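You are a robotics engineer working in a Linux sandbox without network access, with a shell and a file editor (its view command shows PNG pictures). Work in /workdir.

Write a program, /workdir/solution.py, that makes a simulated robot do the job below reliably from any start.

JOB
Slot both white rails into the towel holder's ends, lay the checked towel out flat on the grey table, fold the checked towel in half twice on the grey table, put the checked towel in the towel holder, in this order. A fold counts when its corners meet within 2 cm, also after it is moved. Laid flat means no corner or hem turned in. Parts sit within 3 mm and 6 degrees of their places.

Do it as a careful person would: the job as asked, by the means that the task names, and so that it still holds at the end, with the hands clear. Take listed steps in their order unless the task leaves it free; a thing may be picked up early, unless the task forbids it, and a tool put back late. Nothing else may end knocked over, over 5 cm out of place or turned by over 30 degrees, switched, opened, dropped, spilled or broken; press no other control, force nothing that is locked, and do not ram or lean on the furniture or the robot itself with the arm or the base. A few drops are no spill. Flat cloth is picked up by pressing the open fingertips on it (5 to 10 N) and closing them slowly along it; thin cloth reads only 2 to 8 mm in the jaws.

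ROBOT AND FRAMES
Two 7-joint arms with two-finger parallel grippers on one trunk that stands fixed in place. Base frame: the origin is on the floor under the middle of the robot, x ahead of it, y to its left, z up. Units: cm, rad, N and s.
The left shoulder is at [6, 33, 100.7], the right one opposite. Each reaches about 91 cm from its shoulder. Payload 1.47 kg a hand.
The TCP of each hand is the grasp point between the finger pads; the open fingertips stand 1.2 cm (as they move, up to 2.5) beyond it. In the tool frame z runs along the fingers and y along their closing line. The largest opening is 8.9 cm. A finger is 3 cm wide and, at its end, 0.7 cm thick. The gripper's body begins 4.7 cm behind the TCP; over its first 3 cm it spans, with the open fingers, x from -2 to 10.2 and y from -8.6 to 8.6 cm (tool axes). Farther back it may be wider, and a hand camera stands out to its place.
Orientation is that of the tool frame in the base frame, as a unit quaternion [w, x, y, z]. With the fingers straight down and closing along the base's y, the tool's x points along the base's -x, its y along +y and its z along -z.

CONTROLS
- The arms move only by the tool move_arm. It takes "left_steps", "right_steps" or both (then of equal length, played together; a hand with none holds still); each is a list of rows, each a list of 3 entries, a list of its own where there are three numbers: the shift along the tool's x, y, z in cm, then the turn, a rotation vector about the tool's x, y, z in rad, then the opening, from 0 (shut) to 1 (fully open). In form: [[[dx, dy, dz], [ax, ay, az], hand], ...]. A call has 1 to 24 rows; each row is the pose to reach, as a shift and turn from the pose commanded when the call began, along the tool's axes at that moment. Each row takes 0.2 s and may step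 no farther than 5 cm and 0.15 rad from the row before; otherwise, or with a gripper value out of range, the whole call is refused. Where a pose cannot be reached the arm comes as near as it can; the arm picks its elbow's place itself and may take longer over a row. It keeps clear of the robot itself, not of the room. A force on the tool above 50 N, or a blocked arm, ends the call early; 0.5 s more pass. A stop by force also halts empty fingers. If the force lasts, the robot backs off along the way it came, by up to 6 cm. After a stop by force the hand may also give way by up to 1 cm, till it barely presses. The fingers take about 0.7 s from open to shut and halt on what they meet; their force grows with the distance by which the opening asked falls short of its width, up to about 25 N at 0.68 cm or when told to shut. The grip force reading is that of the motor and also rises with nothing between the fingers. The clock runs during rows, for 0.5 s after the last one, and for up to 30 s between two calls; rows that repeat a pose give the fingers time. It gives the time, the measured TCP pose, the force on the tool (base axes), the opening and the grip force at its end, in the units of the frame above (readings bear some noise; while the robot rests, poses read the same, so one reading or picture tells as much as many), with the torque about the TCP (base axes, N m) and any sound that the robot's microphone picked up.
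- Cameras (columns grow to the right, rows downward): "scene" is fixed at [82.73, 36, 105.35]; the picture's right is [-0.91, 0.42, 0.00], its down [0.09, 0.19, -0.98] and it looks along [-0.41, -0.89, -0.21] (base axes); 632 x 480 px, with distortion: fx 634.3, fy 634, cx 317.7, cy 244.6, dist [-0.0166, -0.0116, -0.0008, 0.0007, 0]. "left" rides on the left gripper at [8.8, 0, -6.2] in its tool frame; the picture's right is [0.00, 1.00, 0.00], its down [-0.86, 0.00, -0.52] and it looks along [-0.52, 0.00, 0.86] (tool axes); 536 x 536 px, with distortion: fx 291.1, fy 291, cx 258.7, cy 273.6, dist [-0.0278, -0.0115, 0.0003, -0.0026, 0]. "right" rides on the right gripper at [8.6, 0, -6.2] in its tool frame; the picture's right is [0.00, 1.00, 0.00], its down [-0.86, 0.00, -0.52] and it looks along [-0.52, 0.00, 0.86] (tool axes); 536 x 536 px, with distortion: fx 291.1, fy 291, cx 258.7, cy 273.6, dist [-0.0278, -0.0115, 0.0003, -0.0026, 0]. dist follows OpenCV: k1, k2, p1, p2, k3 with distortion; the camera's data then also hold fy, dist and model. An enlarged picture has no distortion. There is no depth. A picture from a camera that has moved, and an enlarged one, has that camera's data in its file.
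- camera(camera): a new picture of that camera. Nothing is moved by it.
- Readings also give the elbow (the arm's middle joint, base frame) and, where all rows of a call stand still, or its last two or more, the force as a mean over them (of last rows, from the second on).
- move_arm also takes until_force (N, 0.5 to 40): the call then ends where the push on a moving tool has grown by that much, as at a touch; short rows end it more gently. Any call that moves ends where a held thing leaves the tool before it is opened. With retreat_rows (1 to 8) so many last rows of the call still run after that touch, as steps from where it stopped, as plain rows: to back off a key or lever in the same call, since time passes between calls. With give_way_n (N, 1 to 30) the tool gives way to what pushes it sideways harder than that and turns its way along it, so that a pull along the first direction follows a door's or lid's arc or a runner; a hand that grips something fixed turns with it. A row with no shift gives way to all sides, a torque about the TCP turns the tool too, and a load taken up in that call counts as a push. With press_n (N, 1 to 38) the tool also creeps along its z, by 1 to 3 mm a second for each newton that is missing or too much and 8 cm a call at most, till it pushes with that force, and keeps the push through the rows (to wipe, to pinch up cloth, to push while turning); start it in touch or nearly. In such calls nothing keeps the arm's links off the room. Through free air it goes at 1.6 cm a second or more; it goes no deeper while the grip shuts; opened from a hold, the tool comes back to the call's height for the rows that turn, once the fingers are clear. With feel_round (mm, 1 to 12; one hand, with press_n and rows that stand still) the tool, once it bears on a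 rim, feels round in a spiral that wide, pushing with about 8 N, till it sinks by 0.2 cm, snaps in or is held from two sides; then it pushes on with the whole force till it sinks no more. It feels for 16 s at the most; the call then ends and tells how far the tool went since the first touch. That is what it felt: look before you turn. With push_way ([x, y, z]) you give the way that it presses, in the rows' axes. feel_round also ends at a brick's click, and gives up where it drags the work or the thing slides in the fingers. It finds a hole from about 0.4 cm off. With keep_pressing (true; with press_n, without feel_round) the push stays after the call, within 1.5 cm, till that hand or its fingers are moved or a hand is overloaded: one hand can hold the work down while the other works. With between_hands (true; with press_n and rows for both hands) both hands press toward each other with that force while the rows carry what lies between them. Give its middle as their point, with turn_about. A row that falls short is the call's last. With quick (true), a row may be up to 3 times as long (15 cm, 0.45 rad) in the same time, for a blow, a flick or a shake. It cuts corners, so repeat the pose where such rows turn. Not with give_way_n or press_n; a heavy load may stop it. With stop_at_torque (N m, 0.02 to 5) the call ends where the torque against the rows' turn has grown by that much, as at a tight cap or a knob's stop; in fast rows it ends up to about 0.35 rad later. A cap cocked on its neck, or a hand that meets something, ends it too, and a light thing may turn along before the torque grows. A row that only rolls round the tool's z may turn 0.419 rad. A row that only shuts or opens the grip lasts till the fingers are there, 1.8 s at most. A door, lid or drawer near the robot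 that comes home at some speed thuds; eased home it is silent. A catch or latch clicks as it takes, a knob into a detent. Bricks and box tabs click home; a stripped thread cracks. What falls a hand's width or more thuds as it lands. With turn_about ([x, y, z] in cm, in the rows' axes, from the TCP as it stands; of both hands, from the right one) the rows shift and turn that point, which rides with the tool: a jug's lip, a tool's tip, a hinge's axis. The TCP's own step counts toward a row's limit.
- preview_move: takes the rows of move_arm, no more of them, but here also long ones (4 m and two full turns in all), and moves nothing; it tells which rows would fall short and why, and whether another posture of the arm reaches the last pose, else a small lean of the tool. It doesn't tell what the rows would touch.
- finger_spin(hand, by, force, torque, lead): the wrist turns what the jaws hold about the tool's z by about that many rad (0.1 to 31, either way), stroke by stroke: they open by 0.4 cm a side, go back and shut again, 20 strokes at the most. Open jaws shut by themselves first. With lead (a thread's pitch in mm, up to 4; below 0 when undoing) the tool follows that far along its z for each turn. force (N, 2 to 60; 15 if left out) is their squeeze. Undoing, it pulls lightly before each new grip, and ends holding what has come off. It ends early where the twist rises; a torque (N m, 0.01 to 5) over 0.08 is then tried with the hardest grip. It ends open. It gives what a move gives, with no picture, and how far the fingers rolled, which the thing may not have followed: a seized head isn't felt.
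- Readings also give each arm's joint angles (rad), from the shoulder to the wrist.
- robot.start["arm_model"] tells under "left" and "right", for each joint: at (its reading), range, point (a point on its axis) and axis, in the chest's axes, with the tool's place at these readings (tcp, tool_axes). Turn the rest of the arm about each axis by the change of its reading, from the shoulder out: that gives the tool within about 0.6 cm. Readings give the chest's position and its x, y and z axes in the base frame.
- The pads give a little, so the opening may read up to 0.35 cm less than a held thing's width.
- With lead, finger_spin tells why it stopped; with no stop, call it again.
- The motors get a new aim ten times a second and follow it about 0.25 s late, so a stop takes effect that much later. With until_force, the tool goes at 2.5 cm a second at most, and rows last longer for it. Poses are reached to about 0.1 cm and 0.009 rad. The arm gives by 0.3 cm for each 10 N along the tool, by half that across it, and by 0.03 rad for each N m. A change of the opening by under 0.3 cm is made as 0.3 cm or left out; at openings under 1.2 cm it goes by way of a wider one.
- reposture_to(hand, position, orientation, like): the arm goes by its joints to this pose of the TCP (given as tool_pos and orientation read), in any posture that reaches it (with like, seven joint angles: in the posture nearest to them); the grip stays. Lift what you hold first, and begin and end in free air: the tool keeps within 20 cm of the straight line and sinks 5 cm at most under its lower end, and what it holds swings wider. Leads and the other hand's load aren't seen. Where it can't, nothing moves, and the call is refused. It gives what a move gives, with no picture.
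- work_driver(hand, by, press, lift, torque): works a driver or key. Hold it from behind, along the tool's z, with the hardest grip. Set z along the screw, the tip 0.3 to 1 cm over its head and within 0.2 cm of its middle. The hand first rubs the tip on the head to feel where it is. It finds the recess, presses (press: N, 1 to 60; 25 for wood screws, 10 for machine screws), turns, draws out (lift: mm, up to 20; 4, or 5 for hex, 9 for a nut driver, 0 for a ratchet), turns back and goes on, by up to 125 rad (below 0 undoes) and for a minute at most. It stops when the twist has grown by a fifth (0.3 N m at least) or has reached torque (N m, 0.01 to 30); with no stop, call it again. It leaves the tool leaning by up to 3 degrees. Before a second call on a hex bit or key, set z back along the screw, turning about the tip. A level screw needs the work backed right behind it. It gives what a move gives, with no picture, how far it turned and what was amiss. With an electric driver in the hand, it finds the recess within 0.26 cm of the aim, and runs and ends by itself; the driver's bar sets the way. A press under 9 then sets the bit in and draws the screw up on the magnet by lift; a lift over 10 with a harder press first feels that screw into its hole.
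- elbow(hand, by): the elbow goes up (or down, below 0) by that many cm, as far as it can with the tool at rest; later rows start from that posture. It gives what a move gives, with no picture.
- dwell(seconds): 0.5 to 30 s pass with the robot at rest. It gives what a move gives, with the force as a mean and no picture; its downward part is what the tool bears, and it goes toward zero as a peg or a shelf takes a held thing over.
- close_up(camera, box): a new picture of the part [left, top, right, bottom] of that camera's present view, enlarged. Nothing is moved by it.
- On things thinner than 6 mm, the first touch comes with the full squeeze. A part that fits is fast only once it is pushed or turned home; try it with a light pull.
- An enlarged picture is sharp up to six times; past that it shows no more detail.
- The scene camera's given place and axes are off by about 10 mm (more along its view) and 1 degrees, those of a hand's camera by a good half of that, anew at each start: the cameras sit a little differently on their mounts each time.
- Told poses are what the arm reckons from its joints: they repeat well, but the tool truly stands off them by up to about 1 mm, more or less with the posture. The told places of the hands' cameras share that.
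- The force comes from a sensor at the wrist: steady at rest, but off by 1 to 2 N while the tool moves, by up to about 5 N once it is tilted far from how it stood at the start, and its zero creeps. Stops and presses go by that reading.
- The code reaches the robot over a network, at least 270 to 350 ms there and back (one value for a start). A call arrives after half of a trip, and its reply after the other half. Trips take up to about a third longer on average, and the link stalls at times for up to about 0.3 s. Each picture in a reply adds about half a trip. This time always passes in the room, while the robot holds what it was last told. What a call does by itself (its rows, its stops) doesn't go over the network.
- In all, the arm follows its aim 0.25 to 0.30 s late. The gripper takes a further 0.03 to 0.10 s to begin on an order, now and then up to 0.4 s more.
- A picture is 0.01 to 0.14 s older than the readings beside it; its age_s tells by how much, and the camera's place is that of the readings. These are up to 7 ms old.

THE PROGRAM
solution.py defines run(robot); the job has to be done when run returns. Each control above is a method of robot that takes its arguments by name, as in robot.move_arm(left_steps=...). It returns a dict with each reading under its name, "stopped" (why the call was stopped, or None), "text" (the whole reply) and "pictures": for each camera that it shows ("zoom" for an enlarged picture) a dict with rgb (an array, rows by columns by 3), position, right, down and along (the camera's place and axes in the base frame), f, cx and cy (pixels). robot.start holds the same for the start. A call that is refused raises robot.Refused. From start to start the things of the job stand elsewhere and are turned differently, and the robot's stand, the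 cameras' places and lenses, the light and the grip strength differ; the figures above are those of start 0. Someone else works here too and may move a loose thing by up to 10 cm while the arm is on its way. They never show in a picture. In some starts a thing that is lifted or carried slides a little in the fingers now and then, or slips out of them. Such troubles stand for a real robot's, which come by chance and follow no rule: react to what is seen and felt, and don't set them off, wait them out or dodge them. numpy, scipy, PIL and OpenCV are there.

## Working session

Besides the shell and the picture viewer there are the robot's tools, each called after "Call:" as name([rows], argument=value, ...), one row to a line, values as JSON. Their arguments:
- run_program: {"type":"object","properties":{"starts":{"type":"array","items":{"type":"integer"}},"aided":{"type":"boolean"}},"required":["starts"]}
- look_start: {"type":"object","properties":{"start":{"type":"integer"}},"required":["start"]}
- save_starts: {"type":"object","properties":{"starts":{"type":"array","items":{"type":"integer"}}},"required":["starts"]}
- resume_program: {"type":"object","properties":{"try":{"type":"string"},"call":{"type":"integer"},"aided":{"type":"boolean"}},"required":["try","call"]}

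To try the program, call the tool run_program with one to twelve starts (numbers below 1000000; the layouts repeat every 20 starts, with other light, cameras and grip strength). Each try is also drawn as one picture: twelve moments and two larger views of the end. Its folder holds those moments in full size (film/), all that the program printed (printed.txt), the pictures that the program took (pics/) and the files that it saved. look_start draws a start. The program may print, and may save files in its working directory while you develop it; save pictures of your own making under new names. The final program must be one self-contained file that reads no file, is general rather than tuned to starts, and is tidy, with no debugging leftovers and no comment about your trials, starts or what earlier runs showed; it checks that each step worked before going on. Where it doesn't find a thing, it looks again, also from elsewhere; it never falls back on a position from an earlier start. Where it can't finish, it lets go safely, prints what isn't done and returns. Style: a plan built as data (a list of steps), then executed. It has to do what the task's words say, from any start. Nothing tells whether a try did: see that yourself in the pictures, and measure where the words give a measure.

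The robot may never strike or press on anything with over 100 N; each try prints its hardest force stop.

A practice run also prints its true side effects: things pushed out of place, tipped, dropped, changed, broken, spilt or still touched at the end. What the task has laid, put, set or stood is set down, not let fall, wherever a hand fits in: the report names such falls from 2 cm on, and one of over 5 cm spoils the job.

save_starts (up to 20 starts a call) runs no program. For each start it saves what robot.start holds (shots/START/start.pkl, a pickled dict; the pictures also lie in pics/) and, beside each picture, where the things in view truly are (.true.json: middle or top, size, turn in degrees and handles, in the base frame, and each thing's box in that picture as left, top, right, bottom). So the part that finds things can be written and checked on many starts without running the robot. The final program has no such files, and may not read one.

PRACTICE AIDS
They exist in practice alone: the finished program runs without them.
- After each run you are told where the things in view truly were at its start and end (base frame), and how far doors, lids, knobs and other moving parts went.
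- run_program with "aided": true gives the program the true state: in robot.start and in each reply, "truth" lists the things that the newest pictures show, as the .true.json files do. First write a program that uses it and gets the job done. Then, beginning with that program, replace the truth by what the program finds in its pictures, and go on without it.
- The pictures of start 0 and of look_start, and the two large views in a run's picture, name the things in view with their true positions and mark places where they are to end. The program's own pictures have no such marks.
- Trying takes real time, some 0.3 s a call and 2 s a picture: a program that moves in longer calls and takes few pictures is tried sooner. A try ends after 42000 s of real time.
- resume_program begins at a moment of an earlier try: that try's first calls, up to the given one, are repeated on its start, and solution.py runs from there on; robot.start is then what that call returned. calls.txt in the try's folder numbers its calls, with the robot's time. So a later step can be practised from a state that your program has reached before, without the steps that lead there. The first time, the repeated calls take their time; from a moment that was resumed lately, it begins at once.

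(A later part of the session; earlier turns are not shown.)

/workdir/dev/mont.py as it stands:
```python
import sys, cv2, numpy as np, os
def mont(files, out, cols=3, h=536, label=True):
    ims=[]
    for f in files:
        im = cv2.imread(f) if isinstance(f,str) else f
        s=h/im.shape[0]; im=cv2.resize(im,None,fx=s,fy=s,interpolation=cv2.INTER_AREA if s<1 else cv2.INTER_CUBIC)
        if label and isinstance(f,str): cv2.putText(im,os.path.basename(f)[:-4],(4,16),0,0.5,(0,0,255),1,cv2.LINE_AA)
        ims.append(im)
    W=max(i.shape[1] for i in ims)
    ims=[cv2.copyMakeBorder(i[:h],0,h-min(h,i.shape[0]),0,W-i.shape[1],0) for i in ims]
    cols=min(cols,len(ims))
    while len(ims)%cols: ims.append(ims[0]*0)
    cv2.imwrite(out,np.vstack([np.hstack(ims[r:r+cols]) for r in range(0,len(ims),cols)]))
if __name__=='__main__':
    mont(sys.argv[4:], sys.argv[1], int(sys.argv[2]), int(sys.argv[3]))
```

```bash
cd /workdir; cat src/70_folds.py src/90_plan.py; cat dev/h9.py dev/which.py dev/log.py
```

```text
# ---------------------------------------------------------------- folding and stowing the towel

CREASE_GAP, CREASE_INSET = 4.8, 1.8
RIDGE_LIFT = 4.0
TWO_LAYERS, FOUR_LAYERS = 0.4, 0.44
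SCOOP_DEPTH, SCOOP_OUTSIDE, SCOOP_TILT = 4.4, 1.5, 0.06
BRUSH = 11.0
TRY = {"edge": "closed", "aside": 0.0, "gap": 4.8, "stow_lean": 0.3}


@dataclass
class Fold:
    """How a fold is made: the hands pinch the crease at both ends, lift it and lay it down toward the robot.

    turn is the hands' yaw against the way ahead, lean how far they lie back at the end, and landing tells what the
    place needs where the towel is laid.
    """
    turn: float
    lean: float
    landing: Needs


FIRST_FOLD = Fold(PI / 2, 0.6, Needs(
    (0.5, 1.1),
    (("anything", 3.5, (12, 15, 17, 17)), ("low things", 2, (18, 0, 18, 17)), ("tall things", 2, (22, 20, 25, 17))),
    ((SHOULDER["left"], (10, 0), 40, 67), (SHOULDER["right"], (-10, 0), 34, 67), (SHOULDER["right"], (-19, 15), 28, 99),
     (np.zeros(2), (-19, 15), 28, 99), (SHOULDER["left"], (23, 15), 40, 78), (SHOULDER["right"], (23, -15), 40, 78))))
SECOND_FOLD = Fold(3 * PI / 2, 0.75, Needs(
    (-0.35, 0.1),
    (("anything", 5, (9, 15, 14, 12)), ("low things", 2, (20, 0, 13, 13)), ("tall things", 2, (22, 9, 13, 21))),
    ((SHOULDER["left"], (20, 10), 40, 77), (SHOULDER["right"], (20, -10), 40, 77), (SHOULDER["left"], (-8, 10), 50, 99),
     (SHOULDER["right"], (-8, -10), 45, 99), (np.zeros(2), (-8, 0), 46, 99))))


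class Folder(TowelHands):
    """Folds the flat towel twice and carries it to the holder."""

    def __init__(self, arms, spreader, work):
        super().__init__(arms)
        self.spreader, self.work = spreader, work
        self.landing = self.crease = self.half = self.flap = self.way = None

    def find_crease(self, fold):
        """Finds the line that halves the towel's long sides; gives where the hands are to pinch it, along those sides."""
        corners = self.spreader.cloth.quadrangle()[0]
        ends, sides = (corners[[0, 2]] + corners[[1, 3]]) / 2, corners[[0, 3]] - corners[[1, 2]]
        self.crease = Spot(ends.mean(0), nearest_turn(angle_of(ends[1] - ends[0]) - PI / 2, 0))
        self.half = np.linalg.norm(ends[1] - ends[0]) / 2 - CREASE_INSET
        self.flap = np.linalg.norm(sides, axis=1).mean() / 2
        self.turns = dict.fromkeys(HANDS, fold.turn + nearest_turn(angle_of(sides.sum(0)) - self.crease.angle, 0))
        log("crease", self.crease.centre, math.degrees(self.crease.angle), "skew", 1000 * (self.turns["left"] - fold.turn))
        self.arms.go(self.pair(self.crease, self.half + 4, 21, gap=CREASE_GAP))
        return {hand: (self.crease.at(0, SIDE[hand] * self.half), self.crease.angle + self.turns[hand]) for hand in HANDS}

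    def pinch_single(self):
        self.pinch(self.find_crease(FIRST_FOLD), CREASE_GAP)
        truth('scene')

    def pinch_double(self):
        """Raises a ridge in both layers from the edge where they are joined, and then pinches it at the hems."""
        places = self.find_crease(SECOND_FOLD)
        self.pinch({"right": places["right"]}, CREASE_GAP)
        span = 2 * self.half - 3
        lifted = self.crease.at(0, span - math.sqrt(span**2 - RIDGE_LIFT**2) - self.half)
        self.move({"right": fingertips_at("right", at_height(lifted, TABLE_Z + 0.3 + RIDGE_LIFT), places["right"][1], 0.0)}, step=1.4)
        for wider in (0.0, 0.9, 2.0):
            with contextlib.suppress(Missed):
                self.pinch({"left": places["left"]}, TRY["gap"] + wider, TWO_LAYERS)
                truth('scene')
                return
            truth('scene')
        raise Trouble("the jaws do not catch the lower layer")

    def fold_path(self, landing, lean):
        """The legs that carry the hanging towel to a landing, and those that brush it down there and draw it straight."""
        crease, drop = self.crease, self.flap - 1.2
        end = landing.moved(-drop / 2)
        start = end.moved(drop + BRUSH + 1)
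        way = [Spot(crease.centre + share * (start.centre - crease.centre), crease.angle + share * (start.angle - crease.angle))
               for share in np.linspace(0, 1, 5)]
        brush = ((drop + BRUSH, drop + 1.2, 0.0), (drop, drop - 3.5, lean / 2), (7, 3.5, lean), (4, 1.2, lean), (0, 0.8, lean))
        return ([self.pair(spot, self.half, drop + 4) for spot in way],
                [self.pair(end.moved(ahead), self.half, height, leant) for ahead, height, leant in brush])

    def fold(self, fold):
        """Lifts the pinched crease and lays the towel down at the best place that the arms can follow it to."""
        landings = list(self.spreader.table.spots(*fold.landing))
        ways = [(landings[k], fold.lean - 0.15 * less) for k, less in
                sorted(itertools.product(range(len(landings)), range(4)), key=lambda way: way[0] + 3 * way[1])]
        self.landing, lean = next((way for way in ways if self.arms.can_go(*sum(self.fold_path(*way), []))), (landings[0], 0.3))
        log("landing", self.landing.centre, math.degrees(self.landing.angle), lean)
        carry, brush = self.fold_path(self.landing, lean)
        self.move(carry[0], step=2.5)
        truth('scene')
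        self.move(*carry[1:], step=2, rest=3)
        truth('scene')
        self.move(*brush, step=2)
        truth('scene')
        self.leave(HANDS)
        self.spreader.where = self.landing.centre

    def leave(self, hands, gap=1.5):
        """Lets go of a folded edge, and takes the hands straight up from it."""
        arms = self.arms
        self.withdraw(hands, gap)
        with contextlib.suppress(OutOfReach):
            arms.go({hand: fingertips_at(hand, at_height(arms.fingertips(hand), HOVER_Z + 8), arms.here(hand).yaw, gap) for hand in hands})

    def check(self, length, width, z):
        cloth = self.spreader.observe(36, z)
        corners, stray = cloth.quadrangle()
        sides = np.linalg.norm(corners - np.roll(corners, -1, 0), axis=1)
        box = cloth.chart.box_round(cloth.mask)
        log("folded", sides, stray, box[2:], corners.ravel())
        truth()
        if stray > 3 or box[2] > length + 4 or box[3] > width + 3:
            raise Trouble("the towel's corners do not meet")

    def closed_edge(self):
        """The place to grip the folded towel, on an edge where its layers are joined and facing inward, and its length from there."""
        corners = self.spreader.cloth.quadrangle()[0]
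        if TRY["edge"] == "crease":
            ends = sorted((corners[[0, 2]] + corners[[1, 3]]) / 2, key=lambda end: self.landing.locate(end)[0])
        else:
            ends = sorted((corners[[1, 3]] + corners[[2, 0]]) / 2, key=lambda end: self.landing.locate(end)[1])
        return Spot(ends[0], angle_of(ends[1] - ends[0])).moved(0, TRY["aside"]), np.linalg.norm(ends[1] - ends[0])

    def stow_path(self, turn, angle):
        """The legs that lift the folded towel, carry it past the holder, drape it over the rim and draw it in, pointing this way."""
        edge, length = self.closed_edge()
        drop, lean = length - SCOOP_DEPTH, TRY["stow_lean"]
        middle = Spot(self.work.holder.centre[:2], angle).moved(0, TRY["aside"])
        rim = middle.moved(10.7 if TRY["edge"] == "crease" else 14.9)
        end = middle.moved(SCOOP_DEPTH - length / 2 - 0.7)

        def at(spot, z, lean=0.0):
            return {"right": fingertips_at("right", at_height(spot.centre, z), spot.angle + turn, 0.0, lean * heading(spot.angle))}

        return ([at(edge.moved(SCOOP_DEPTH + 4), TABLE_Z + 9), at(edge.moved(length - 2), RIM_Z + drop + 4)],
                [at(rim.moved(6), RIM_Z + drop + 4)],
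                [at(rim.moved(6), RIM_Z + drop - 3), at(rim.moved(-0.3 * drop), RIM_Z + 0.73 * drop),
                 at(rim.moved(-0.62 * drop), RIM_Z + 0.45 * drop, lean / 2), at(end.moved(4), FLOOR_Z + 3.5, lean),
                 at(end.moved(2), FLOOR_Z + 1.6, lean), at(end, FLOOR_Z + 1.0, lean)])

    def choose_stow(self):
        """The hand's yaw against the towel's length, and the way the towel is to point in the holder."""
        edge, ways = self.closed_edge()[0], []
        along = self.work.holder.angle + (TRY["edge"] == "crease") * PI / 2
        for turn, angle in itertools.product((PI / 2, -PI / 2), (along, along + PI)):
            aims = [leg["right"] for part in self.stow_path(turn, angle) for leg in part]
            twist = max(abs(nearest_turn(aim.yaw - easy_yaw("right", aim.pos), 0, 2 * PI)) for aim in aims)
            spans = [np.linalg.norm((aim.pos - WRIST_BACK * orientation(aim.yaw, aim.lean)[:, 2] - SHOULDER["right"])[:2]) for aim in aims[2:]]
            tight = 1 - self.spreader.table.room(Spot(edge.centre, edge.angle + turn).border(10.5, 4, 9, 9), "tall things").min()
            ways.append((twist**2 + 20 * max(twist - 2.3, 0) + excess(np.array(spans), 32, 62).max()**2 / 30 + 3 * max(tight, 0), turn, angle))
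        log("stow ways", ways)
        return min(ways)[1:]

    def scoop(self, turn):
        """Gathers all layers at the closed edge into the right hand: one finger pins them, the other comes from outside."""
        arms, gap, edge = self.arms, SCOOP_DEPTH + SCOOP_OUTSIDE, self.closed_edge()[0]
        inward, point = heading(edge.angle), edge.at(SCOOP_DEPTH - gap / 2)
        for z, step in ((HOVER_Z, 4.5), (TABLE_Z + 0.5, 1.2)):
            arms.go({"right": fingertips_at("right", at_height(point, z), edge.angle + turn, gap, SCOOP_TILT * inward)}, step=step, rest=1)
        arms.play([{"right": (arms.pos("right"), arms.axes("right"), gap)}] * 4, press_n=PRESS)
        pos, axes = arms.pos("right"), arms.axes("right")
        arms.play([{"right": (pos + at_height(inward * (gap - max(now, 0.8)) / 2, tip_length(now) - tip_length(gap)), axes, now)}
                   for now in [*np.linspace(gap, 1.4, 11)[1:], 0.0]], press_n=PRESS)
        log("scoop", arms.fingertips("right"), arms.width("right"))
        truth('scene')
        if arms.width("right") < FOUR_LAYERS:
            self.leave(["right"], 2.5)
            raise Missed("the jaws did not catch all layers of the folded towel")
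        arms.holding.add("right")

    def take_packet(self):
        self.way = self.choose_stow()
        self.scoop(self.way[0])

    def stow(self):
        lift, carry, drape = self.stow_path(*self.way)
        self.move(*lift, step=2)
        truth('scene')
        self.move(*carry, step=2.5, rest=3)
        truth('scene')
        self.move(*drape, step=2)
        truth('scene')
        log("stow force", self.arms.force("right"))
        self.leave(["right"], 2.5)
        self.spreader.where = self.work.holder.centre[:2]


# ---------------------------------------------------------------- the plan

@dataclass
class Step:
    """act raises Trouble unless it has worked. The hands are then freed, and it or an earlier step is done again."""
    name: str
    act: Callable
    free_hands: Callable
    back_to: str = None
    tries: int = 4


def park(arms):
    """Opens both hands, lifts them and takes them away from the work."""
    arms.holding.clear()
    for hand in HANDS:
        arms.go({hand: arms.shifted(hand, 0, FULL_GAP)},
                {hand: arms.shifted(hand, np.array([0, 0, max(0.0, PARKED[hand].pos[2] - arms.pos(hand)[2])]))})
    with contextlib.suppress(OutOfReach):
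        arms.go(PARKED)
    for hand in HANDS:
        x, y, z, w = Rotation.from_matrix(orientation(PARKED[hand].yaw)).as_quat()
        with contextlib.suppress(Trouble):
            arms.call("reposture_to", hand=hand, position=PARKED[hand].pos.tolist(), orientation=[w, x, y, z],
                      like=list(arms.robot.start[hand + "_joint angles"]))


def make_plan(arms):
    eye = Eye(arms)
    work, spreader = HolderWork(arms, eye), Spreader(arms, eye)
    folder = Folder(arms, spreader, work)
    clear, put_down = partial(park, arms), spreader.put_down
    log(keep(arms, eye, work, spreader, folder))
    rails, hang, flat = "find the rails", "take the towel by a corner", "lay the towel flat"
    check_half, check_quarter = "see that the first fold meets", "see that the second fold meets"
    half, quarter = (TOWEL_WIDTH, TOWEL_LENGTH / 2), (TOWEL_LENGTH / 2, TOWEL_WIDTH / 2)
    return [
        Step("take the hands aside", partial(arms.go, PARKED), clear),
        Step("calibrate the camera", work.calibrate, clear),
        Step(rails, work.inspect, clear),
        Step("slot the first rail", partial(work.fill, 1), clear, rails, 6),
        Step("slot the second rail", partial(work.fill, 2), clear, rails, 6),
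        Step("find room on the table", lambda: spreader.survey(work.holder), clear),
        Step(hang, spreader.take_corner, put_down, hang, 8),
        Step("take it by a hem", spreader.take_hem, put_down, hang, 6),
        Step("lay it down by that hem", spreader.lay_back, put_down, hang, 6),
        Step(flat, spreader.lay_flat, put_down, hang, 6),
        Step("pinch its middle", folder.pinch_single, clear, flat),
        Step("fold it in half", partial(folder.fold, FIRST_FOLD), put_down, hang),
        Step(check_half, partial(folder.check, *half, TABLE_Z + 0.4), clear, hang),
        Step("pinch its new middle", folder.pinch_double, put_down, hang),
        Step("fold it in half again", partial(folder.fold, SECOND_FOLD), put_down, hang),
        Step("look at the holder again", work.confirm, clear, rails),
        Step(check_quarter, partial(folder.check, *quarter, TABLE_Z + 0.8), clear, hang),
        Step("take up the folded towel", folder.take_packet, clear, check_quarter),
        Step("lay it in the holder", folder.stow, put_down, hang),
        Step("see that it lies folded in the holder", partial(folder.check, *quarter, FLOOR_Z + 0.8), clear, hang),
        Step("take the hands clear", clear, clear),
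    ]


def execute(plan):
    """Works through the plan; gives the steps that are left undone."""
    names, failures, index = [step.name for step in plan], collections.Counter(), 0
    while index < len(plan):
        step = plan[index]
        try:
            log(begin(step))
            step.act()
            index += 1
        except Trouble as trouble:
            print(f"Could not {step.name}: {trouble}.")
            log("TROUBLE", repr(trouble))
            with contextlib.suppress(Trouble):
                step.free_hands()
            failures[step.name] += 1
            if failures[step.name] == step.tries:
                break
            index = names.index(step.back_to or step.name)
    return plan[index:]


def run(robot):
    arms = Arms(robot)
    undone = execute(make_plan(arms))
    if undone:
        with contextlib.suppress(Trouble):
            park(arms)
        print("Not done: " + "; ".join(step.name for step in undone) + ".")
    else:
        print("The rails are slotted, and the folded towel is in the holder.")
_begin = begin
def begin(step):
    if _ARMS[0].readings['t'] > CAP and ('a corner' in step.name or 'rail' in step.name): raise SystemError('time')
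    _begin(step)
CAP = 450
def run(robot):
    k = layout(robot)
    TRY.update([dict(), dict(aside=-2.7), dict(edge='crease')][k % 3])
    log('VARIANT', k, TRY)
    arms = Arms(robot)
    plan = make_plan(arms)
    plan = [replace(s, tries=1) if 'fold' in s.name or 'new middle' in s.name or 'in the holder' in s.name else s for s in plan]
    try: print([s.name for s in execute(plan)])
    except SystemError: print('time cap')
LAYOUTS = {0: [51.0, -52.3], 1: [42.1, -55.4], 2: [44.4, -49.7], 3: [49.5, -47.7], 4: [43.1, -46.6], 5: [48.4, -42.4], 6: [47.6, -45.7], 7: [59.2, -48.1], 8: [55.4, -29.6], 9: [41.6, -49.0], 10: [56.8, -55.3], 11: [55.1, -57.5], 12: [48.4, -33.4], 13: [47.0, -60.3], 14: [48.7, -38.6], 15: [56.2, -51.6], 16: [44.7, -53.3], 17: [52.0, -41.1], 18: [50.9, -49.9], 19: [47.1, -39.7]}
def layout(robot):
    h = [t for t in robot.start['truth'] if t['name'] == 'towel holder' and 'centre' in t][0]['centre'][:2]
    return min(LAYOUTS, key=lambda k: math.dist(LAYOUTS[k], h))


import pickle
LOG = open('log.txt', 'w')
np.set_printoptions(precision=2, suppress=True, linewidth=250, legacy='1.25')
def _r(a): return round(a, 2) if isinstance(a, float) else [_r(b) for b in a] if isinstance(a, (list, tuple)) else a
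def log(*a):
    if a and a[0] is not None: print(*map(_r, a), file=LOG, flush=True)
_N = [0]
_KINDS = (View, Body, Spot, Table, Chart, Corner)
def _plain(o):
    if isinstance(o, (list, tuple)): return [_plain(b) for b in o]
    if isinstance(o, _KINDS): return dict({k: _plain(v) for k, v in o.__dict__.items()}, _class=type(o).__name__)
    return o
def _unplain(o):
    if isinstance(o, list): return [_unplain(b) for b in o]
    if isinstance(o, dict) and '_class' in o:
        x = object.__new__(globals()[o['_class']]); x.__dict__.update({k: _unplain(v) for k, v in o.items() if k != '_class'}); return x
    return o
def dump(name, o):
    _N[0] += 1; pickle.dump(_plain(o), open(f'dump_{_N[0]:02d}_{name}.pkl', 'wb'))
_ARMS = []
_STATE = ['mount', 'holder', 'held', 'filled', 'table', 'lane', 'where', 'tail', 'strung_out', 'trail', 'landing', 'crease', 'half', 'flap', 'turns', 'way']
def keep(*things): _ARMS[:] = things
def begin(step):
    t = _ARMS[0].readings['t']
    log('STEP', step.name, t)
    pickle.dump([{k: _plain(v) for k, v in x.__dict__.items() if k in _STATE} for x in _ARMS[1:]], open(f'state_{t:06.1f}.pkl', 'wb'))
def restore(state):
    for x, d in zip(_ARMS[1:], state): x.__dict__.update({k: _unplain(v) for k, v in d.items()})
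def truth(cam='right'):
    r = _ARMS[0].call('camera', camera=cam) if cam == 'scene' else _ARMS[0].readings
    t = [t for t in r.get('truth', []) if t['name'] == 'checked towel']
    if t:
        C = np.array(t[0]['own_corners'])
        log('   TRUTH', (C - [*C.mean(0)[:2], 74]).round(1).tolist(), C.mean(0)[:2], t[0]['lies_open'], t[0]['top_z'], 'pairs', np.array([np.linalg.norm(C[i] - C[j]) for i, j in ((0, 3), (1, 2), (0, 1), (3, 2), (0, 2), (1, 3))]).round(1))
        return C
```

```bash
cd /workdir; sed -n 80,130p src/60_towel.py; cat src/00_head.py src/10_arms.py
```

```text
                       quick=True)
        self.arms.call("dwell", seconds=1.0)
        truth('scene')


class Spreader(TowelHands):
    """Finds the towel, opens it out and lays it flat."""

    def __init__(self, arms, eye):
        super().__init__(arms)
        self.eye = eye
        self.holder = self.table = self.lane = self.where = self.cloth = self.half = None
        self.strung_out = False

    def survey(self, holder):
        """Finds the towel and the free part of the table, and chooses the lane in which it is to lie."""
        middle = np.array([52.0, holder.centre[1] + 40])
        views = [self.eye.look(middle + [0, aside], 55) for aside in (-10, 14)]
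        self.holder, self.table = holder, Table(views, middle, holder)
        self.lane = next(self.table.spots(*LANE))
        self.where = self.lane.centre

    def observe(self, distance=46, z=CLOTH_Z):
        """The whole towel as seen from above; it is looked for all round where it was last."""
        self.arms.go({"left": PARKED["left"]})
        others = [self.lane.centre, self.holder.centre[:2], self.lane.at(-10, 25), self.lane.at(20), self.lane.at(-20)]
        for _ in range(8):
            try:
                view = self.eye.look(self.where, distance)
                cloth = Cloth(view, self.where, z)
                dump("cloth", (view, self.where))
            except Trouble:
                if not others:
                    raise
                self.where, distance = others.pop(0), 55
                continue
            self.where = cloth.centre
            if cloth.whole:
                self.cloth = cloth
                log("cloth", cloth.centre, cloth.area, [round(c.flaw, 1) for c in cloth.corners()[:4]])
                return cloth
            distance = min(distance + 5, 58)
        raise Trouble("the towel could not be brought into view")

    def glance(self, point, height):
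        """The towel near a point, seen from the right while the left hand holds it."""
        self.arms.go({"right": fingertips_at("right", at_height(point + [0, -2], TABLE_Z + height), PI / 2, FULL_GAP)}, rest=1)
        view = self.eye.snap()
        dump("cloth", (view, point))
        truth()
        return Cloth(view, point)
"""Slot two rails into a towel holder, spread a towel, fold it twice and lay it in the holder.

Lengths are in cm, angles in rad, forces in N; places are in the robot's base frame.
"""
import collections
import contextlib
import itertools
import math
from dataclasses import dataclass, replace
from functools import partial
from typing import Callable

import cv2
import numpy as np
from scipy import ndimage, optimize
from scipy.spatial.transform import Rotation

PI = math.pi
HANDS = ("left", "right")
TABLE_Z = 74.0


class Trouble(Exception):
    """A step did not go as planned."""


class Slipped(Trouble):
    """A hand has lost what it held."""


class Missed(Trouble):
    """The jaws have shut without what they were to take."""


class OutOfReach(Trouble):
    """An arm has stopped short of its pose."""


def unit(v):
    v = np.asarray(v, float)
    return v / np.linalg.norm(v)


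def heading(angle):
    return np.array([math.cos(angle), math.sin(angle)])


def angle_of(v):
    return math.atan2(v[1], v[0])


def left_of(v):
    return np.array([-v[1], v[0]])


def at_height(xy, z):
    xy = np.asarray(xy, float)[..., :2]
    return np.concatenate([xy, np.full(xy.shape[:-1] + (1,), float(z))], axis=-1)


def nearest_turn(angle, near, period=PI):
    """The angle, give or take whole periods, that lies closest to near."""
    return angle + period * round((near - angle) / period)


def excess(value, least, most):
    """How far a value lies outside a range."""
    return abs(value - np.clip(value, least, most))


def rectangle(centre, angle, length, width):
    along = heading(angle)
    signs = np.array([[1, 1], [-1, 1], [-1, -1], [1, -1]]) / 2
    return np.asarray(centre)[:2] + signs[:, :1] * length * along + signs[:, 1:] * width * left_of(along)


# ---------------------------------------------------------------- arms

SHOULDER = {"left": np.array([6.0, 33.0, 100.7]), "right": np.array([6.0, -33.0, 100.7])}
WRIST_BACK, WRIST_ASIDE, WRIST_RANGE = 24.68, 7.6, 63.8
FULL_GAP, FINGER_WIDTH, FINGER_THICKNESS = 8.89, 3.0, 0.7
ROWS_PER_CALL = 24
ROW_TURN = 0.135


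def orientation(yaw, lean=(0.0, 0.0)):
    """Tool axes with the fingers down, turned by yaw and then leant toward the given (x, y).

    At yaw 0 the jaws close along y and the camera is on the robot's side.
    """
    tip = Rotation.from_rotvec([lean[1], -lean[0], 0.0])
    return (tip * Rotation.from_euler("z", yaw)).as_matrix() @ np.diag([-1.0, 1.0, -1.0])


def outward(hand, pos):
    return unit(np.asarray(pos)[:2] - SHOULDER[hand][:2])


def easy_yaw(hand, pos):
    """The yaw in the middle of the wrist's range."""
    return angle_of(outward(hand, pos)) + PI


def closing_yaw(hand, pos, line):
    """The easier of the two yaws that close the jaws along this line."""
    return nearest_turn(angle_of(line) - PI / 2, easy_yaw(hand, pos))


def stretch(hand, pos, axes):
    """How far the wrist is from the shoulder in this pose."""
    span = np.asarray(pos) - WRIST_BACK * axes[:, 2] - SHOULDER[hand]
    along = span @ axes[:, 2]
    return math.hypot(along, math.sqrt(max(span @ span - along**2, 0.0)) - WRIST_ASIDE)


def lean_to_reach(hand, pos, lean=(0.0, 0.0), way=None, limit=WRIST_RANGE):
    """The given lean, with as little added along way (default: outward) as brings pos into reach."""
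    out = outward(hand, pos)
    way = out if way is None else unit(way) * math.copysign(1.0, np.dot(way, out))
    lean = np.asarray(lean, float)
    amounts = np.arange(0.0, 1.8, 0.01)
    spans = []
    for amount in amounts:
        spans.append(stretch(hand, pos, orientation(0.0, lean + amount * way)))
        if spans[-1] <= limit:
            break
    return lean + amounts[int(np.argmin(spans))] * way


def tip_length(gap):
    """How far the fingertips stand beyond the TCP at this opening."""
    return 2.5 - 0.0155 * gap**2


@dataclass
class Aim:
    """Where a hand is to go. A yaw or gap of None stays as it is."""
    pos: np.ndarray
    yaw: float = None
    gap: float = None
    lean: tuple = (0.0, 0.0)

    @classmethod
    def of(cls, pos, axes):
        fingers = axes[:, 2]
        sideways = np.linalg.norm(fingers[:2])
        lean = fingers[:2] * math.atan2(sideways, -fingers[2]) / max(sideways, 1e-9)
        turn = orientation(0.0, lean).T @ axes
        return cls(pos, -math.atan2(turn[1, 0], turn[0, 0]), None, lean)


def fingertips_at(hand, point, yaw, gap=None, lean=(0.0, 0.0)):
    """The pose that has the fingertips over this point, with their lowest edge at its height.

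    Near the table the hand leans for reach across its closing line, so that both fingers stay level.
    """
    pos, length = np.asarray(point, float) + [0, 0, 2.5], tip_length(gap or 0.0)
    half_size = np.array([FINGER_WIDTH / 2, (gap or 0.0) / 2 + FINGER_THICKNESS])
    low = point[2] < TABLE_Z + 10 and abs(heading(yaw) @ outward(hand, pos)) > 0.5
    for _ in range(3):
        full_lean = lean_to_reach(hand, pos, lean, heading(yaw) if low else None)
        axes = orientation(yaw, full_lean)
        pos = point - length * axes[:, 2] + [0, 0, half_size @ abs(axes[2, :2])]
    return Aim(pos, yaw, gap, full_lean)


PARKED = {"left": Aim(np.array([28.0, 38.0, 108.0]), PI, FULL_GAP),
          "right": Aim(np.array([30.0, -55.0, 108.0]), PI, FULL_GAP)}


class Arms:
    """Moves the hands along straight legs and keeps their latest readings."""

    def __init__(self, robot):
        self.robot = robot
        self.readings = dict(robot.start)
        self.gap = {hand: self.width(hand) for hand in HANDS}
        self.holding = set()

    def call(self, control, **arguments):
        try:
            reply = getattr(self.robot, control)(**arguments)
        except self.robot.Refused as refusal:
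            raise Trouble(f"{control} was refused: {refusal}") from refusal
        if control != "preview_move":
            self.readings.update(reply)
        return reply

    def pos(self, hand):
        return np.array(self.readings[hand + "_tool_pos"], float)

    def axes(self, hand):
        w, x, y, z = self.readings[hand + "_orientation"]
        return Rotation.from_quat([x, y, z, w]).as_matrix()

    def width(self, hand):
        return self.readings[hand + "_gripper_width"]

    def force(self, hand):
        return np.array(self.readings[hand + "_wrist_force"], float)

    def here(self, hand):
        """The present pose as an Aim."""
        aim = Aim.of(self.pos(hand), self.axes(hand))
        roll = self.readings[hand + "_joint angles"][6] * (1 if hand == "left" else -1)
        return replace(aim, yaw=nearest_turn(aim.yaw, easy_yaw(hand, aim.pos) + roll, 2 * PI), gap=self.gap[hand])

    def _frames(self, legs, step):
        """Poses, one for each row, that lead through the legs; a leg maps hands to Aims."""
        last = {hand: self.here(hand) for leg in legs for hand in leg}
        frames = []
        for leg in legs:
            goal = dict(last)
            for hand, aim in leg.items():
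                pos = np.asarray(aim.pos, float)
                yaw = last[hand].yaw if aim.yaw is None else aim.yaw
                goal[hand] = Aim(pos, nearest_turn(yaw, easy_yaw(hand, pos), 2 * PI),
                                 last[hand].gap if aim.gap is None else aim.gap, lean_to_reach(hand, pos, aim.lean))
            count = max(max(np.linalg.norm(goal[hand].pos - last[hand].pos) / step,
                            math.hypot(goal[hand].yaw - last[hand].yaw,
                                       np.linalg.norm(goal[hand].lean - last[hand].lean)) / ROW_TURN, 1)
                        for hand in goal)
            while True:
                part = [{hand: self._between(hand, last[hand], goal[hand], share) for hand in goal}
                        for share in np.linspace(0, 1, math.ceil(count) + 1)]
                turns = [Rotation.from_matrix(a[hand][1].T @ b[hand][1]).magnitude()
                         for a, b in zip(part, part[1:]) for hand in goal]
                if max(turns) <= ROW_TURN or count > 150:
                    break
                count *= 1.15
            frames += part[1:]
            last = goal
        return frames

    @staticmethod
    def _between(hand, start, end, share):
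        pos = start.pos + share * (end.pos - start.pos)
        lean = lean_to_reach(hand, pos, start.lean + share * (end.lean - start.lean), limit=WRIST_RANGE + 0.7)
        return pos, orientation(start.yaw + share * (end.yaw - start.yaw), lean), end.gap

    def _rows(self, frames):
        rows = {}
        for hand in frames[0]:
            pos, axes = self.pos(hand), self.axes(hand)
            rows[hand + "_steps"] = [
                [(axes.T @ (p - pos)).tolist(), Rotation.from_matrix(axes.T @ r).as_rotvec().tolist(),
                 float(np.clip(gap / FULL_GAP, 0, 1))] for p, r, gap in (frame[hand] for frame in frames)]
        return rows

    def play(self, frames, **options):
        """Runs the frames. True if they all ran, False if a touch that was asked for ended them."""
        while frames:
            part, frames = frames[:ROWS_PER_CALL], frames[ROWS_PER_CALL:]
            reply = self.call("move_arm", **self._rows(part), **options)
            self.gap.update({hand: frame[2] for hand, frame in part[-1].items()})
            stopped = reply["stopped"]
            if stopped and "left the tool" in stopped:
                if any(f"{hand} hand" in stopped for hand in self.holding):
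                    raise Slipped(stopped)
                away = [sum(np.linalg.norm(f[hand][0] - self.pos(hand)) +
                            10 * np.linalg.norm(f[hand][1] - self.axes(hand)) for hand in f) for f in part]
                frames = part[int(np.argmin(away)):] + frames
            elif stopped and "until_force" in options and "limit" not in stopped:
                return False
            elif stopped:
                raise Trouble(stopped)
            elif "out of reach" in reply["text"]:
                if any(np.linalg.norm(f[0] - self.pos(hand)) > 1.0 for hand, f in part[-1].items()):
                    raise OutOfReach(next(line for line in reply["text"].splitlines() if "out of reach" in line))
        return True

    def go(self, *legs, step=4.5, rest=0, **options):
        """Moves through the legs, at most step a row, then rests for so many rows."""
        frames = self._frames(legs, step)
        return self.play(frames + frames[-1:] * rest, **options)

    def can_go(self, *legs):
        frames = self._frames(legs, 4.5)
        keep = np.unique(np.linspace(0, len(frames) - 1, ROWS_PER_CALL).round().astype(int))
        return "every row is in reach" in self.call("preview_move", **self._rows([frames[i] for i in keep]))

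    def shifted(self, hand, shift, gap=None):
        here = self.here(hand)
        return replace(here, pos=here.pos + shift, gap=gap)

    def fingertips(self, hand):
        return self.pos(hand) + tip_length(self.width(hand)) * self.axes(hand)[:, 2]
```

```bash
cd /workdir; cat src/50_cloth.py; cat dev/show.sh; cat dev/t12.py dev/sc.py
```

```text
# ---------------------------------------------------------------- seeing the towel and the free table

TOWEL_LENGTH, TOWEL_WIDTH = 46.5, 33.2
CLOTH_Z = TABLE_Z + 0.2
OUTLINE_STEP = 0.15
TRUE_CORNER = 1.5


def is_yellow(tones):
    return (tones[..., 1] > 0.38) & (tones[..., 1] > 1.9 * tones[..., 0])


def fit_line(points):
    """A point on the line through the points, its direction from the first to the last, and their scatter."""
    middle = points.mean(0)
    _, spread, ways = np.linalg.svd(points - middle, full_matrices=False)
    return middle, ways[0] * math.copysign(1.0, ways[0] @ (points[-1] - points[0])), spread[1] / math.sqrt(len(points))


def crossing(one, other):
    """Where two lines, each a point and a direction, meet."""
    return one[0] + one[1] * ((other[0] - one[0]) @ left_of(other[1])) / (one[1] @ left_of(other[1]) + 1e-9)


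@dataclass
class Corner:
    """A pointed place of the towel's outline; its edges lead anticlockwise and clockwise from the tip.

    The lower the flaw, the more it looks like a true corner that lies flat.
    """
    tip: np.ndarray
    edges: np.ndarray
    flaw: float

    @property
    def inward(self):
        return unit(self.edges.sum(0))


class Cloth:
    """The towel as one picture shows it, taken to lie at height z."""

    def __init__(self, view, near, z=CLOTH_Z):
        self.chart = chart = Chart(near, 42, 0.14)
        self.tones, seen = chart.draw(view, z)
        self.yellow = is_yellow(self.tones) & seen
        warmth = ndimage.gaussian_filter(self.tones[..., 0] + self.tones[..., 1], 0.7)
        striped = (warmth > 0.13) & (self.tones[..., 0] < 0.18) & chart.grown(self.yellow, 1.2) & seen
        mask = (striped | self.yellow) & (warmth > cv2.dilate(warmth, chart.disc(0.3)) / 2)
        patches = chart.patches(chart.tidy(mask, 0.55, 0.15), 25)
        if not patches:
            raise Trouble("the towel is not in sight")
        self.mask = ndimage.binary_fill_holes(patches[0])
        self.area = self.mask.sum() * chart.cell**2
        self.centre = chart.points[self.mask].mean(0)
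        self.unseen = chart.grown(~seen, 0.8)
        self.whole = not (self.mask & self.unseen).any()
        self.outline = self._trace()

    def _trace(self):
        """Evenly spaced points round the towel, anticlockwise."""
        contour = max(cv2.findContours(self.mask.astype(np.uint8), cv2.RETR_EXTERNAL, cv2.CHAIN_APPROX_NONE)[0], key=len)
        points = ndimage.gaussian_filter1d(self.chart.place(contour[:, 0]), 1.2, axis=0, mode="wrap")
        if cv2.contourArea(points.astype(np.float32), oriented=True) < 0:
            points = points[::-1]
        run = np.concatenate([[0], np.cumsum(np.linalg.norm(np.diff(points, axis=0), axis=1))])
        return np.stack([np.interp(np.arange(0, run[-1], OUTLINE_STEP), run, column) for column in points.T], axis=1)

    def at(self, layer, points):
        column, row = np.moveaxis(np.clip(self.chart.pixel(points).round().astype(int), 0, self.chart.size - 1), -1, 0)
        return layer[row, column]

    def corners(self):
        """The pointed places of the outline, the most corner-like first."""
        span = round(2.5 / OUTLINE_STEP)
        before, after = self.outline - np.roll(self.outline, span, 0), np.roll(self.outline, -span, 0) - self.outline
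        turns = np.arctan2(before[:, 0] * after[:, 1] - before[:, 1] * after[:, 0], (before * after).sum(1))
        peaks = np.flatnonzero((turns > 0.7) & (turns == ndimage.maximum_filter1d(turns, 2 * span, mode="wrap")))
        return sorted((self._corner(k) for k in peaks if not self.at(self.unseen, self.outline[k])),
                      key=lambda corner: corner.flaw)

    def _corner(self, index):
        """A true corner is square and sharp, and holds one plain, evenly lit check with a stripe on each side."""
        steps = np.arange(round(0.7 / OUTLINE_STEP), round(5.5 / OUTLINE_STEP))
        lines = [fit_line(self.outline.take(index + side * steps, axis=0, mode="wrap")) for side in (1, -1)]
        edges, tip = np.array([line[1] for line in lines]), self.outline[index]
        bluntness = np.linalg.norm(crossing(*lines) - tip)
        if bluntness < 1.2:
            tip = crossing(*lines)
        grid = tip + np.moveaxis(np.meshgrid(*[np.arange(1.2, 6.7, 0.2)] * 2, indexing="ij"), 0, -1) @ edges
        yellow, light = self.at(self.yellow, grid), self.at(self.tones[..., 2], grid)
        flaws = [abs(edges[0] @ edges[1]) / 0.4, max(line[2] for line in lines) / 0.3, bluntness / 1.5,
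                 (1 - yellow[:12, :12].mean()) / 0.2, light[:12, :12].std() / 0.15,
                 yellow[12:, :12].mean(1).min(), yellow[:12, 12:].mean(0).min()]
        return Corner(tip, edges, float(np.linalg.norm(flaws)))

    def tip_toward(self, way):
        """The most corner-like place at the end of the towel that reaches farthest this way."""
        tip = self.outline[np.argmax(self.outline @ way)]
        for corner in self.corners():
            if (tip - corner.tip) @ way < (6 if corner.flaw < TRUE_CORNER else 1.5):
                return corner
        around = self.chart.points[self.mask]
        inward = angle_of(around[np.linalg.norm(around - tip, axis=1) < 6].mean(0) - tip)
        return Corner(tip, np.array([heading(inward - PI / 4), heading(inward + PI / 4)]), 3.0)

    def side_line(self, start, way, length):
        """The line that fits the outline beside a stretch from start along way, and how far the outline covers that."""
        offsets = self.outline - start
        along = offsets @ way
        near = np.flatnonzero((along > 1) & (along < length) & (abs(offsets @ left_of(way)) < 0.7 + 0.12 * along))
        if len(near) < 10:
            return (start, way, math.inf), 0.0
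        return fit_line(self.outline[near[np.argsort(along[near])]]), len(near) * OUTLINE_STEP

    def hem_toward(self, way):
        """The middle of a hem that lies open this way, facing outward, or None. One of its corners may be turned in."""
        for corner, side in itertools.product(self.corners(), (1, -1)):
            along = corner.edges[0 if side > 0 else 1]
            if corner.flaw > TRUE_CORNER or side * left_of(along) @ way > -0.75:
                continue
            (point, along, scatter), covered = self.side_line(corner.tip, along, TOWEL_WIDTH - 6)
            outward = -side * left_of(along)
            start = point + along * ((corner.tip - point) @ along)
            band = self.outline[abs((self.outline - start) @ outward + 4) < 4] - start
            width = (band @ along).max()
            log("hem?", corner.tip, corner.flaw, scatter, covered, width)
            if scatter < 0.45 and covered > TOWEL_WIDTH - 12 and -2.6 < width - TOWEL_WIDTH < 1.5:
                return Spot(start + along * TOWEL_WIDTH / 2, angle_of(outward))
        return None

    def gap_to(self, point):
        return np.linalg.norm(self.outline - point, axis=1).min()

    def quadrangle(self):
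        """The corners of the four-sided figure that fits the outline, anticlockwise from the start of a long side.

        Also gives how far the outline strays from that figure.
        """
        corners = rectangle(*self.chart.box_round(self.mask))
        for _ in range(3):
            lines = []
            for start, end in zip(corners, np.roll(corners, -1, 0)):
                along = (self.outline - start) @ unit(end - start)
                aside = abs((self.outline - start) @ left_of(unit(end - start)))
                near = (along > 1.5) & (along < np.linalg.norm(end - start) - 1.5) & (aside < 4)
                if near.sum() < 10:
                    return corners, math.inf
                lines.append(fit_line(self.outline[near]))
            corners = np.array([crossing(lines[k - 1], lines[k]) for k in range(4)])
        border = np.concatenate([np.linspace(start, end, 40) for start, end in zip(corners, np.roll(corners, -1, 0))])
        gaps = np.linalg.norm(border[:, None] - self.outline, axis=2)
        return corners, max(gaps.min(1).max(), gaps.min(0).max() - 0.3)


@dataclass
class Spot:
    """A place on the table with a direction that counts as ahead."""
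    centre: np.ndarray
    angle: float

    def at(self, ahead, left=0.0):
        return self.centre + ahead * heading(self.angle) + left * left_of(heading(self.angle))

    def moved(self, ahead, left=0.0):
        return Spot(self.at(ahead, left), self.angle)

    def locate(self, point):
        """How far ahead and to the left a point lies."""
        offset = np.asarray(point)[:2] - self.centre
        return offset @ heading(self.angle), offset @ left_of(heading(self.angle))

    def border(self, behind, ahead, right, left):
        corners = [self.at(-behind, -right), self.at(ahead, -right), self.at(ahead, left), self.at(-behind, left)]
        return np.concatenate([np.linspace(corners[k - 1], corners[k], 24) for k in range(4)])


class Table:
    """Where the table top is free, as far as it has been seen."""

    def __init__(self, views, near, holder):
        self.chart = chart = Chart(near, 52, 0.5)
        seen_at_all, taken = np.zeros((2, chart.size, chart.size), bool)
        edges = []
        for view in views:
            tones, seen = chart.draw(view)
            towel = chart.grown(chart.tidy(is_yellow(tones) & seen, 1.0, 0.5), 2.0)
            taken |= seen & ~towel & (np.linalg.norm(tones[..., :2], axis=-1) > 0.17)
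            seen_at_all |= seen
            edges += self._edges(tones, seen & ~towel, near)
        if not edges:
            raise Trouble("the table's edge is not in sight")
        self.edge = max(edges)
        taken = chart.tidy(taken, 1.0, 1.0) | ~seen_at_all
        box = chart.fill(rectangle(holder.centre, holder.angle, *HOLDER_SIZE[:2]))
        brink = chart.points[..., 0] < self.edge
        tall = taken & seen_at_all & ~chart.grown(box, 6) & ~chart.grown(brink, 2)
        self._to = {"anything": self._distances(taken | box | brink), "low things": self._distances(tall | box),
                    "tall things": self._distances(tall)}

    def _edges(self, tones, seen, near):
        """The x of every long, sharp step between the robot and the given place; the last is the table's edge."""
        steps = np.linalg.norm(tones[3:] - tones[:-3], axis=-1)
        steps = ndimage.maximum_filter1d(steps, 3, axis=0)
        usable = seen[3:] & seen[:-3] & (abs(self.chart.points[3:, :, 1] - near[1]) < 22)
        return [x for x, row, use in zip(self.chart.points[:, 0, 0], steps, usable)
                if x < near[0] - 10 and use.sum() > 50 and np.percentile(row[use], 35) > 0.12]

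    def _distances(self, taken):
        return self.chart.cell * (ndimage.distance_transform_edt(~taken) - ndimage.distance_transform_edt(taken))

    def room(self, points, to="anything"):
        """How far the points are from things on the table; "anything" takes in the table's edge."""
        column, row = np.moveaxis(np.clip(self.chart.pixel(points).round().astype(int), 0, self.chart.size - 1), -1, 0)
        return self._to[to][row, column]

    def spots(self, turns, zones, spans):
        """Places for a piece of work, the best first, each well apart from the ones before.

        turns is the range of their direction, against the mean direction of the two arms. Each zone names what
        to keep clear of, by how much, and how far the work extends behind, ahead, to the right and to the left.
        Each span names a point of the robot, a point ahead and to the left of the spot, and a range of distances.
        """
        centres = self.chart.points[::2, ::2].reshape(-1, 2)
        centres = centres[self.room(centres) > 8]
        natural = np.mean([np.arctan2(*(centres - SHOULDER[hand][:2]).T[::-1]) for hand in HANDS], axis=0)
        angles, costs = np.radians(np.arange(-60, 61, 4)), []
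        for angle in angles:
            spot = Spot(np.zeros(2), angle)
            cost = 150 * excess(angle - natural, *turns)**2 + 3 * (angle - natural - np.mean(turns))**2
            for to, wanted, extent in zones:
                cost += 40 * np.maximum(1 - self.room(centres[:, None] + spot.border(*extent), to).min(1) / wanted, 0)**2
            for anchor, point, least, most in spans:
                cost += excess(np.linalg.norm(centres + spot.at(*point) - anchor[:2], axis=1), least, most)**2 / 6
            costs.append(cost)
        costs = np.array(costs)
        for _ in range(12):
            k, j = np.unravel_index(costs.argmin(), costs.shape)
            log("spot", centres[j], math.degrees(angles[k]), float(costs[k, j]), [float(self.room(Spot(centres[j], angles[k]).border(*extent), to).min()) for to, _, extent in zones], np.array([np.linalg.norm(Spot(centres[j], angles[k]).at(*point) - anchor[:2]) for anchor, point, _, _ in spans]).round())
            yield Spot(centres[j], angles[k])
            costs[np.hypot(30 * (angles[:, None] - angles[k]), np.linalg.norm(centres - centres[j], axis=1)) < 4] = np.inf


#!/bin/bash
# show.sh rundir [exclude-regex]
grep -v -E "spotted|guess|${2:-zzzz}" /workdir/runs/$1/log.txt | sed 's/array//g; s/[][()]//g; s/,//g' | tr -s ' ' | cut -c1-200
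from t11 import *
import sys
ims=[]
for r in sys.argv[1:]:
    r,_,sel=r.partition(':')
    fs=sorted(glob.glob(f'/workdir/runs/{r}/dump_*_cloth.pkl'))
    if sel: fs=[fs[int(k)] for k in sel.split(',')]
    for f in fs:
        v,near=undump(f)
        try: im=draw(S.Cloth(v,near),27)[::-1,::-1].copy()
        except Exception as e: print(f,e); continue
        cv2.putText(im,r[4:]+' '+os.path.basename(f)[5:7],(4,16),0,.55,(0,0,255),1); ims.append(im)
mont(ims,'/workdir/tmp/m.png',6,320)
import sys,glob,cv2,os
sys.path.insert(0,'/workdir/dev')
from mont import mont
ims=[]
for r in sys.argv[1:]:
    r,_,sel=r.partition(':')
    fs=[f for f in sorted(glob.glob(f'/workdir/runs/{r}/pics/*scene.png')) if '/000_' not in f]
    if sel: fs=[fs[int(k)] for k in sel.split(',') if -len(fs)<=int(k)<len(fs)]
    for f in fs:
        im=cv2.imread(f); cv2.putText(im,r[-3:]+' '+os.path.basename(f)[:3],(5,30),0,1,(0,0,255),2); ims.append(im)
mont(ims,'/workdir/tmp/m.png',4,330 if len(ims)>4 else 400)
```

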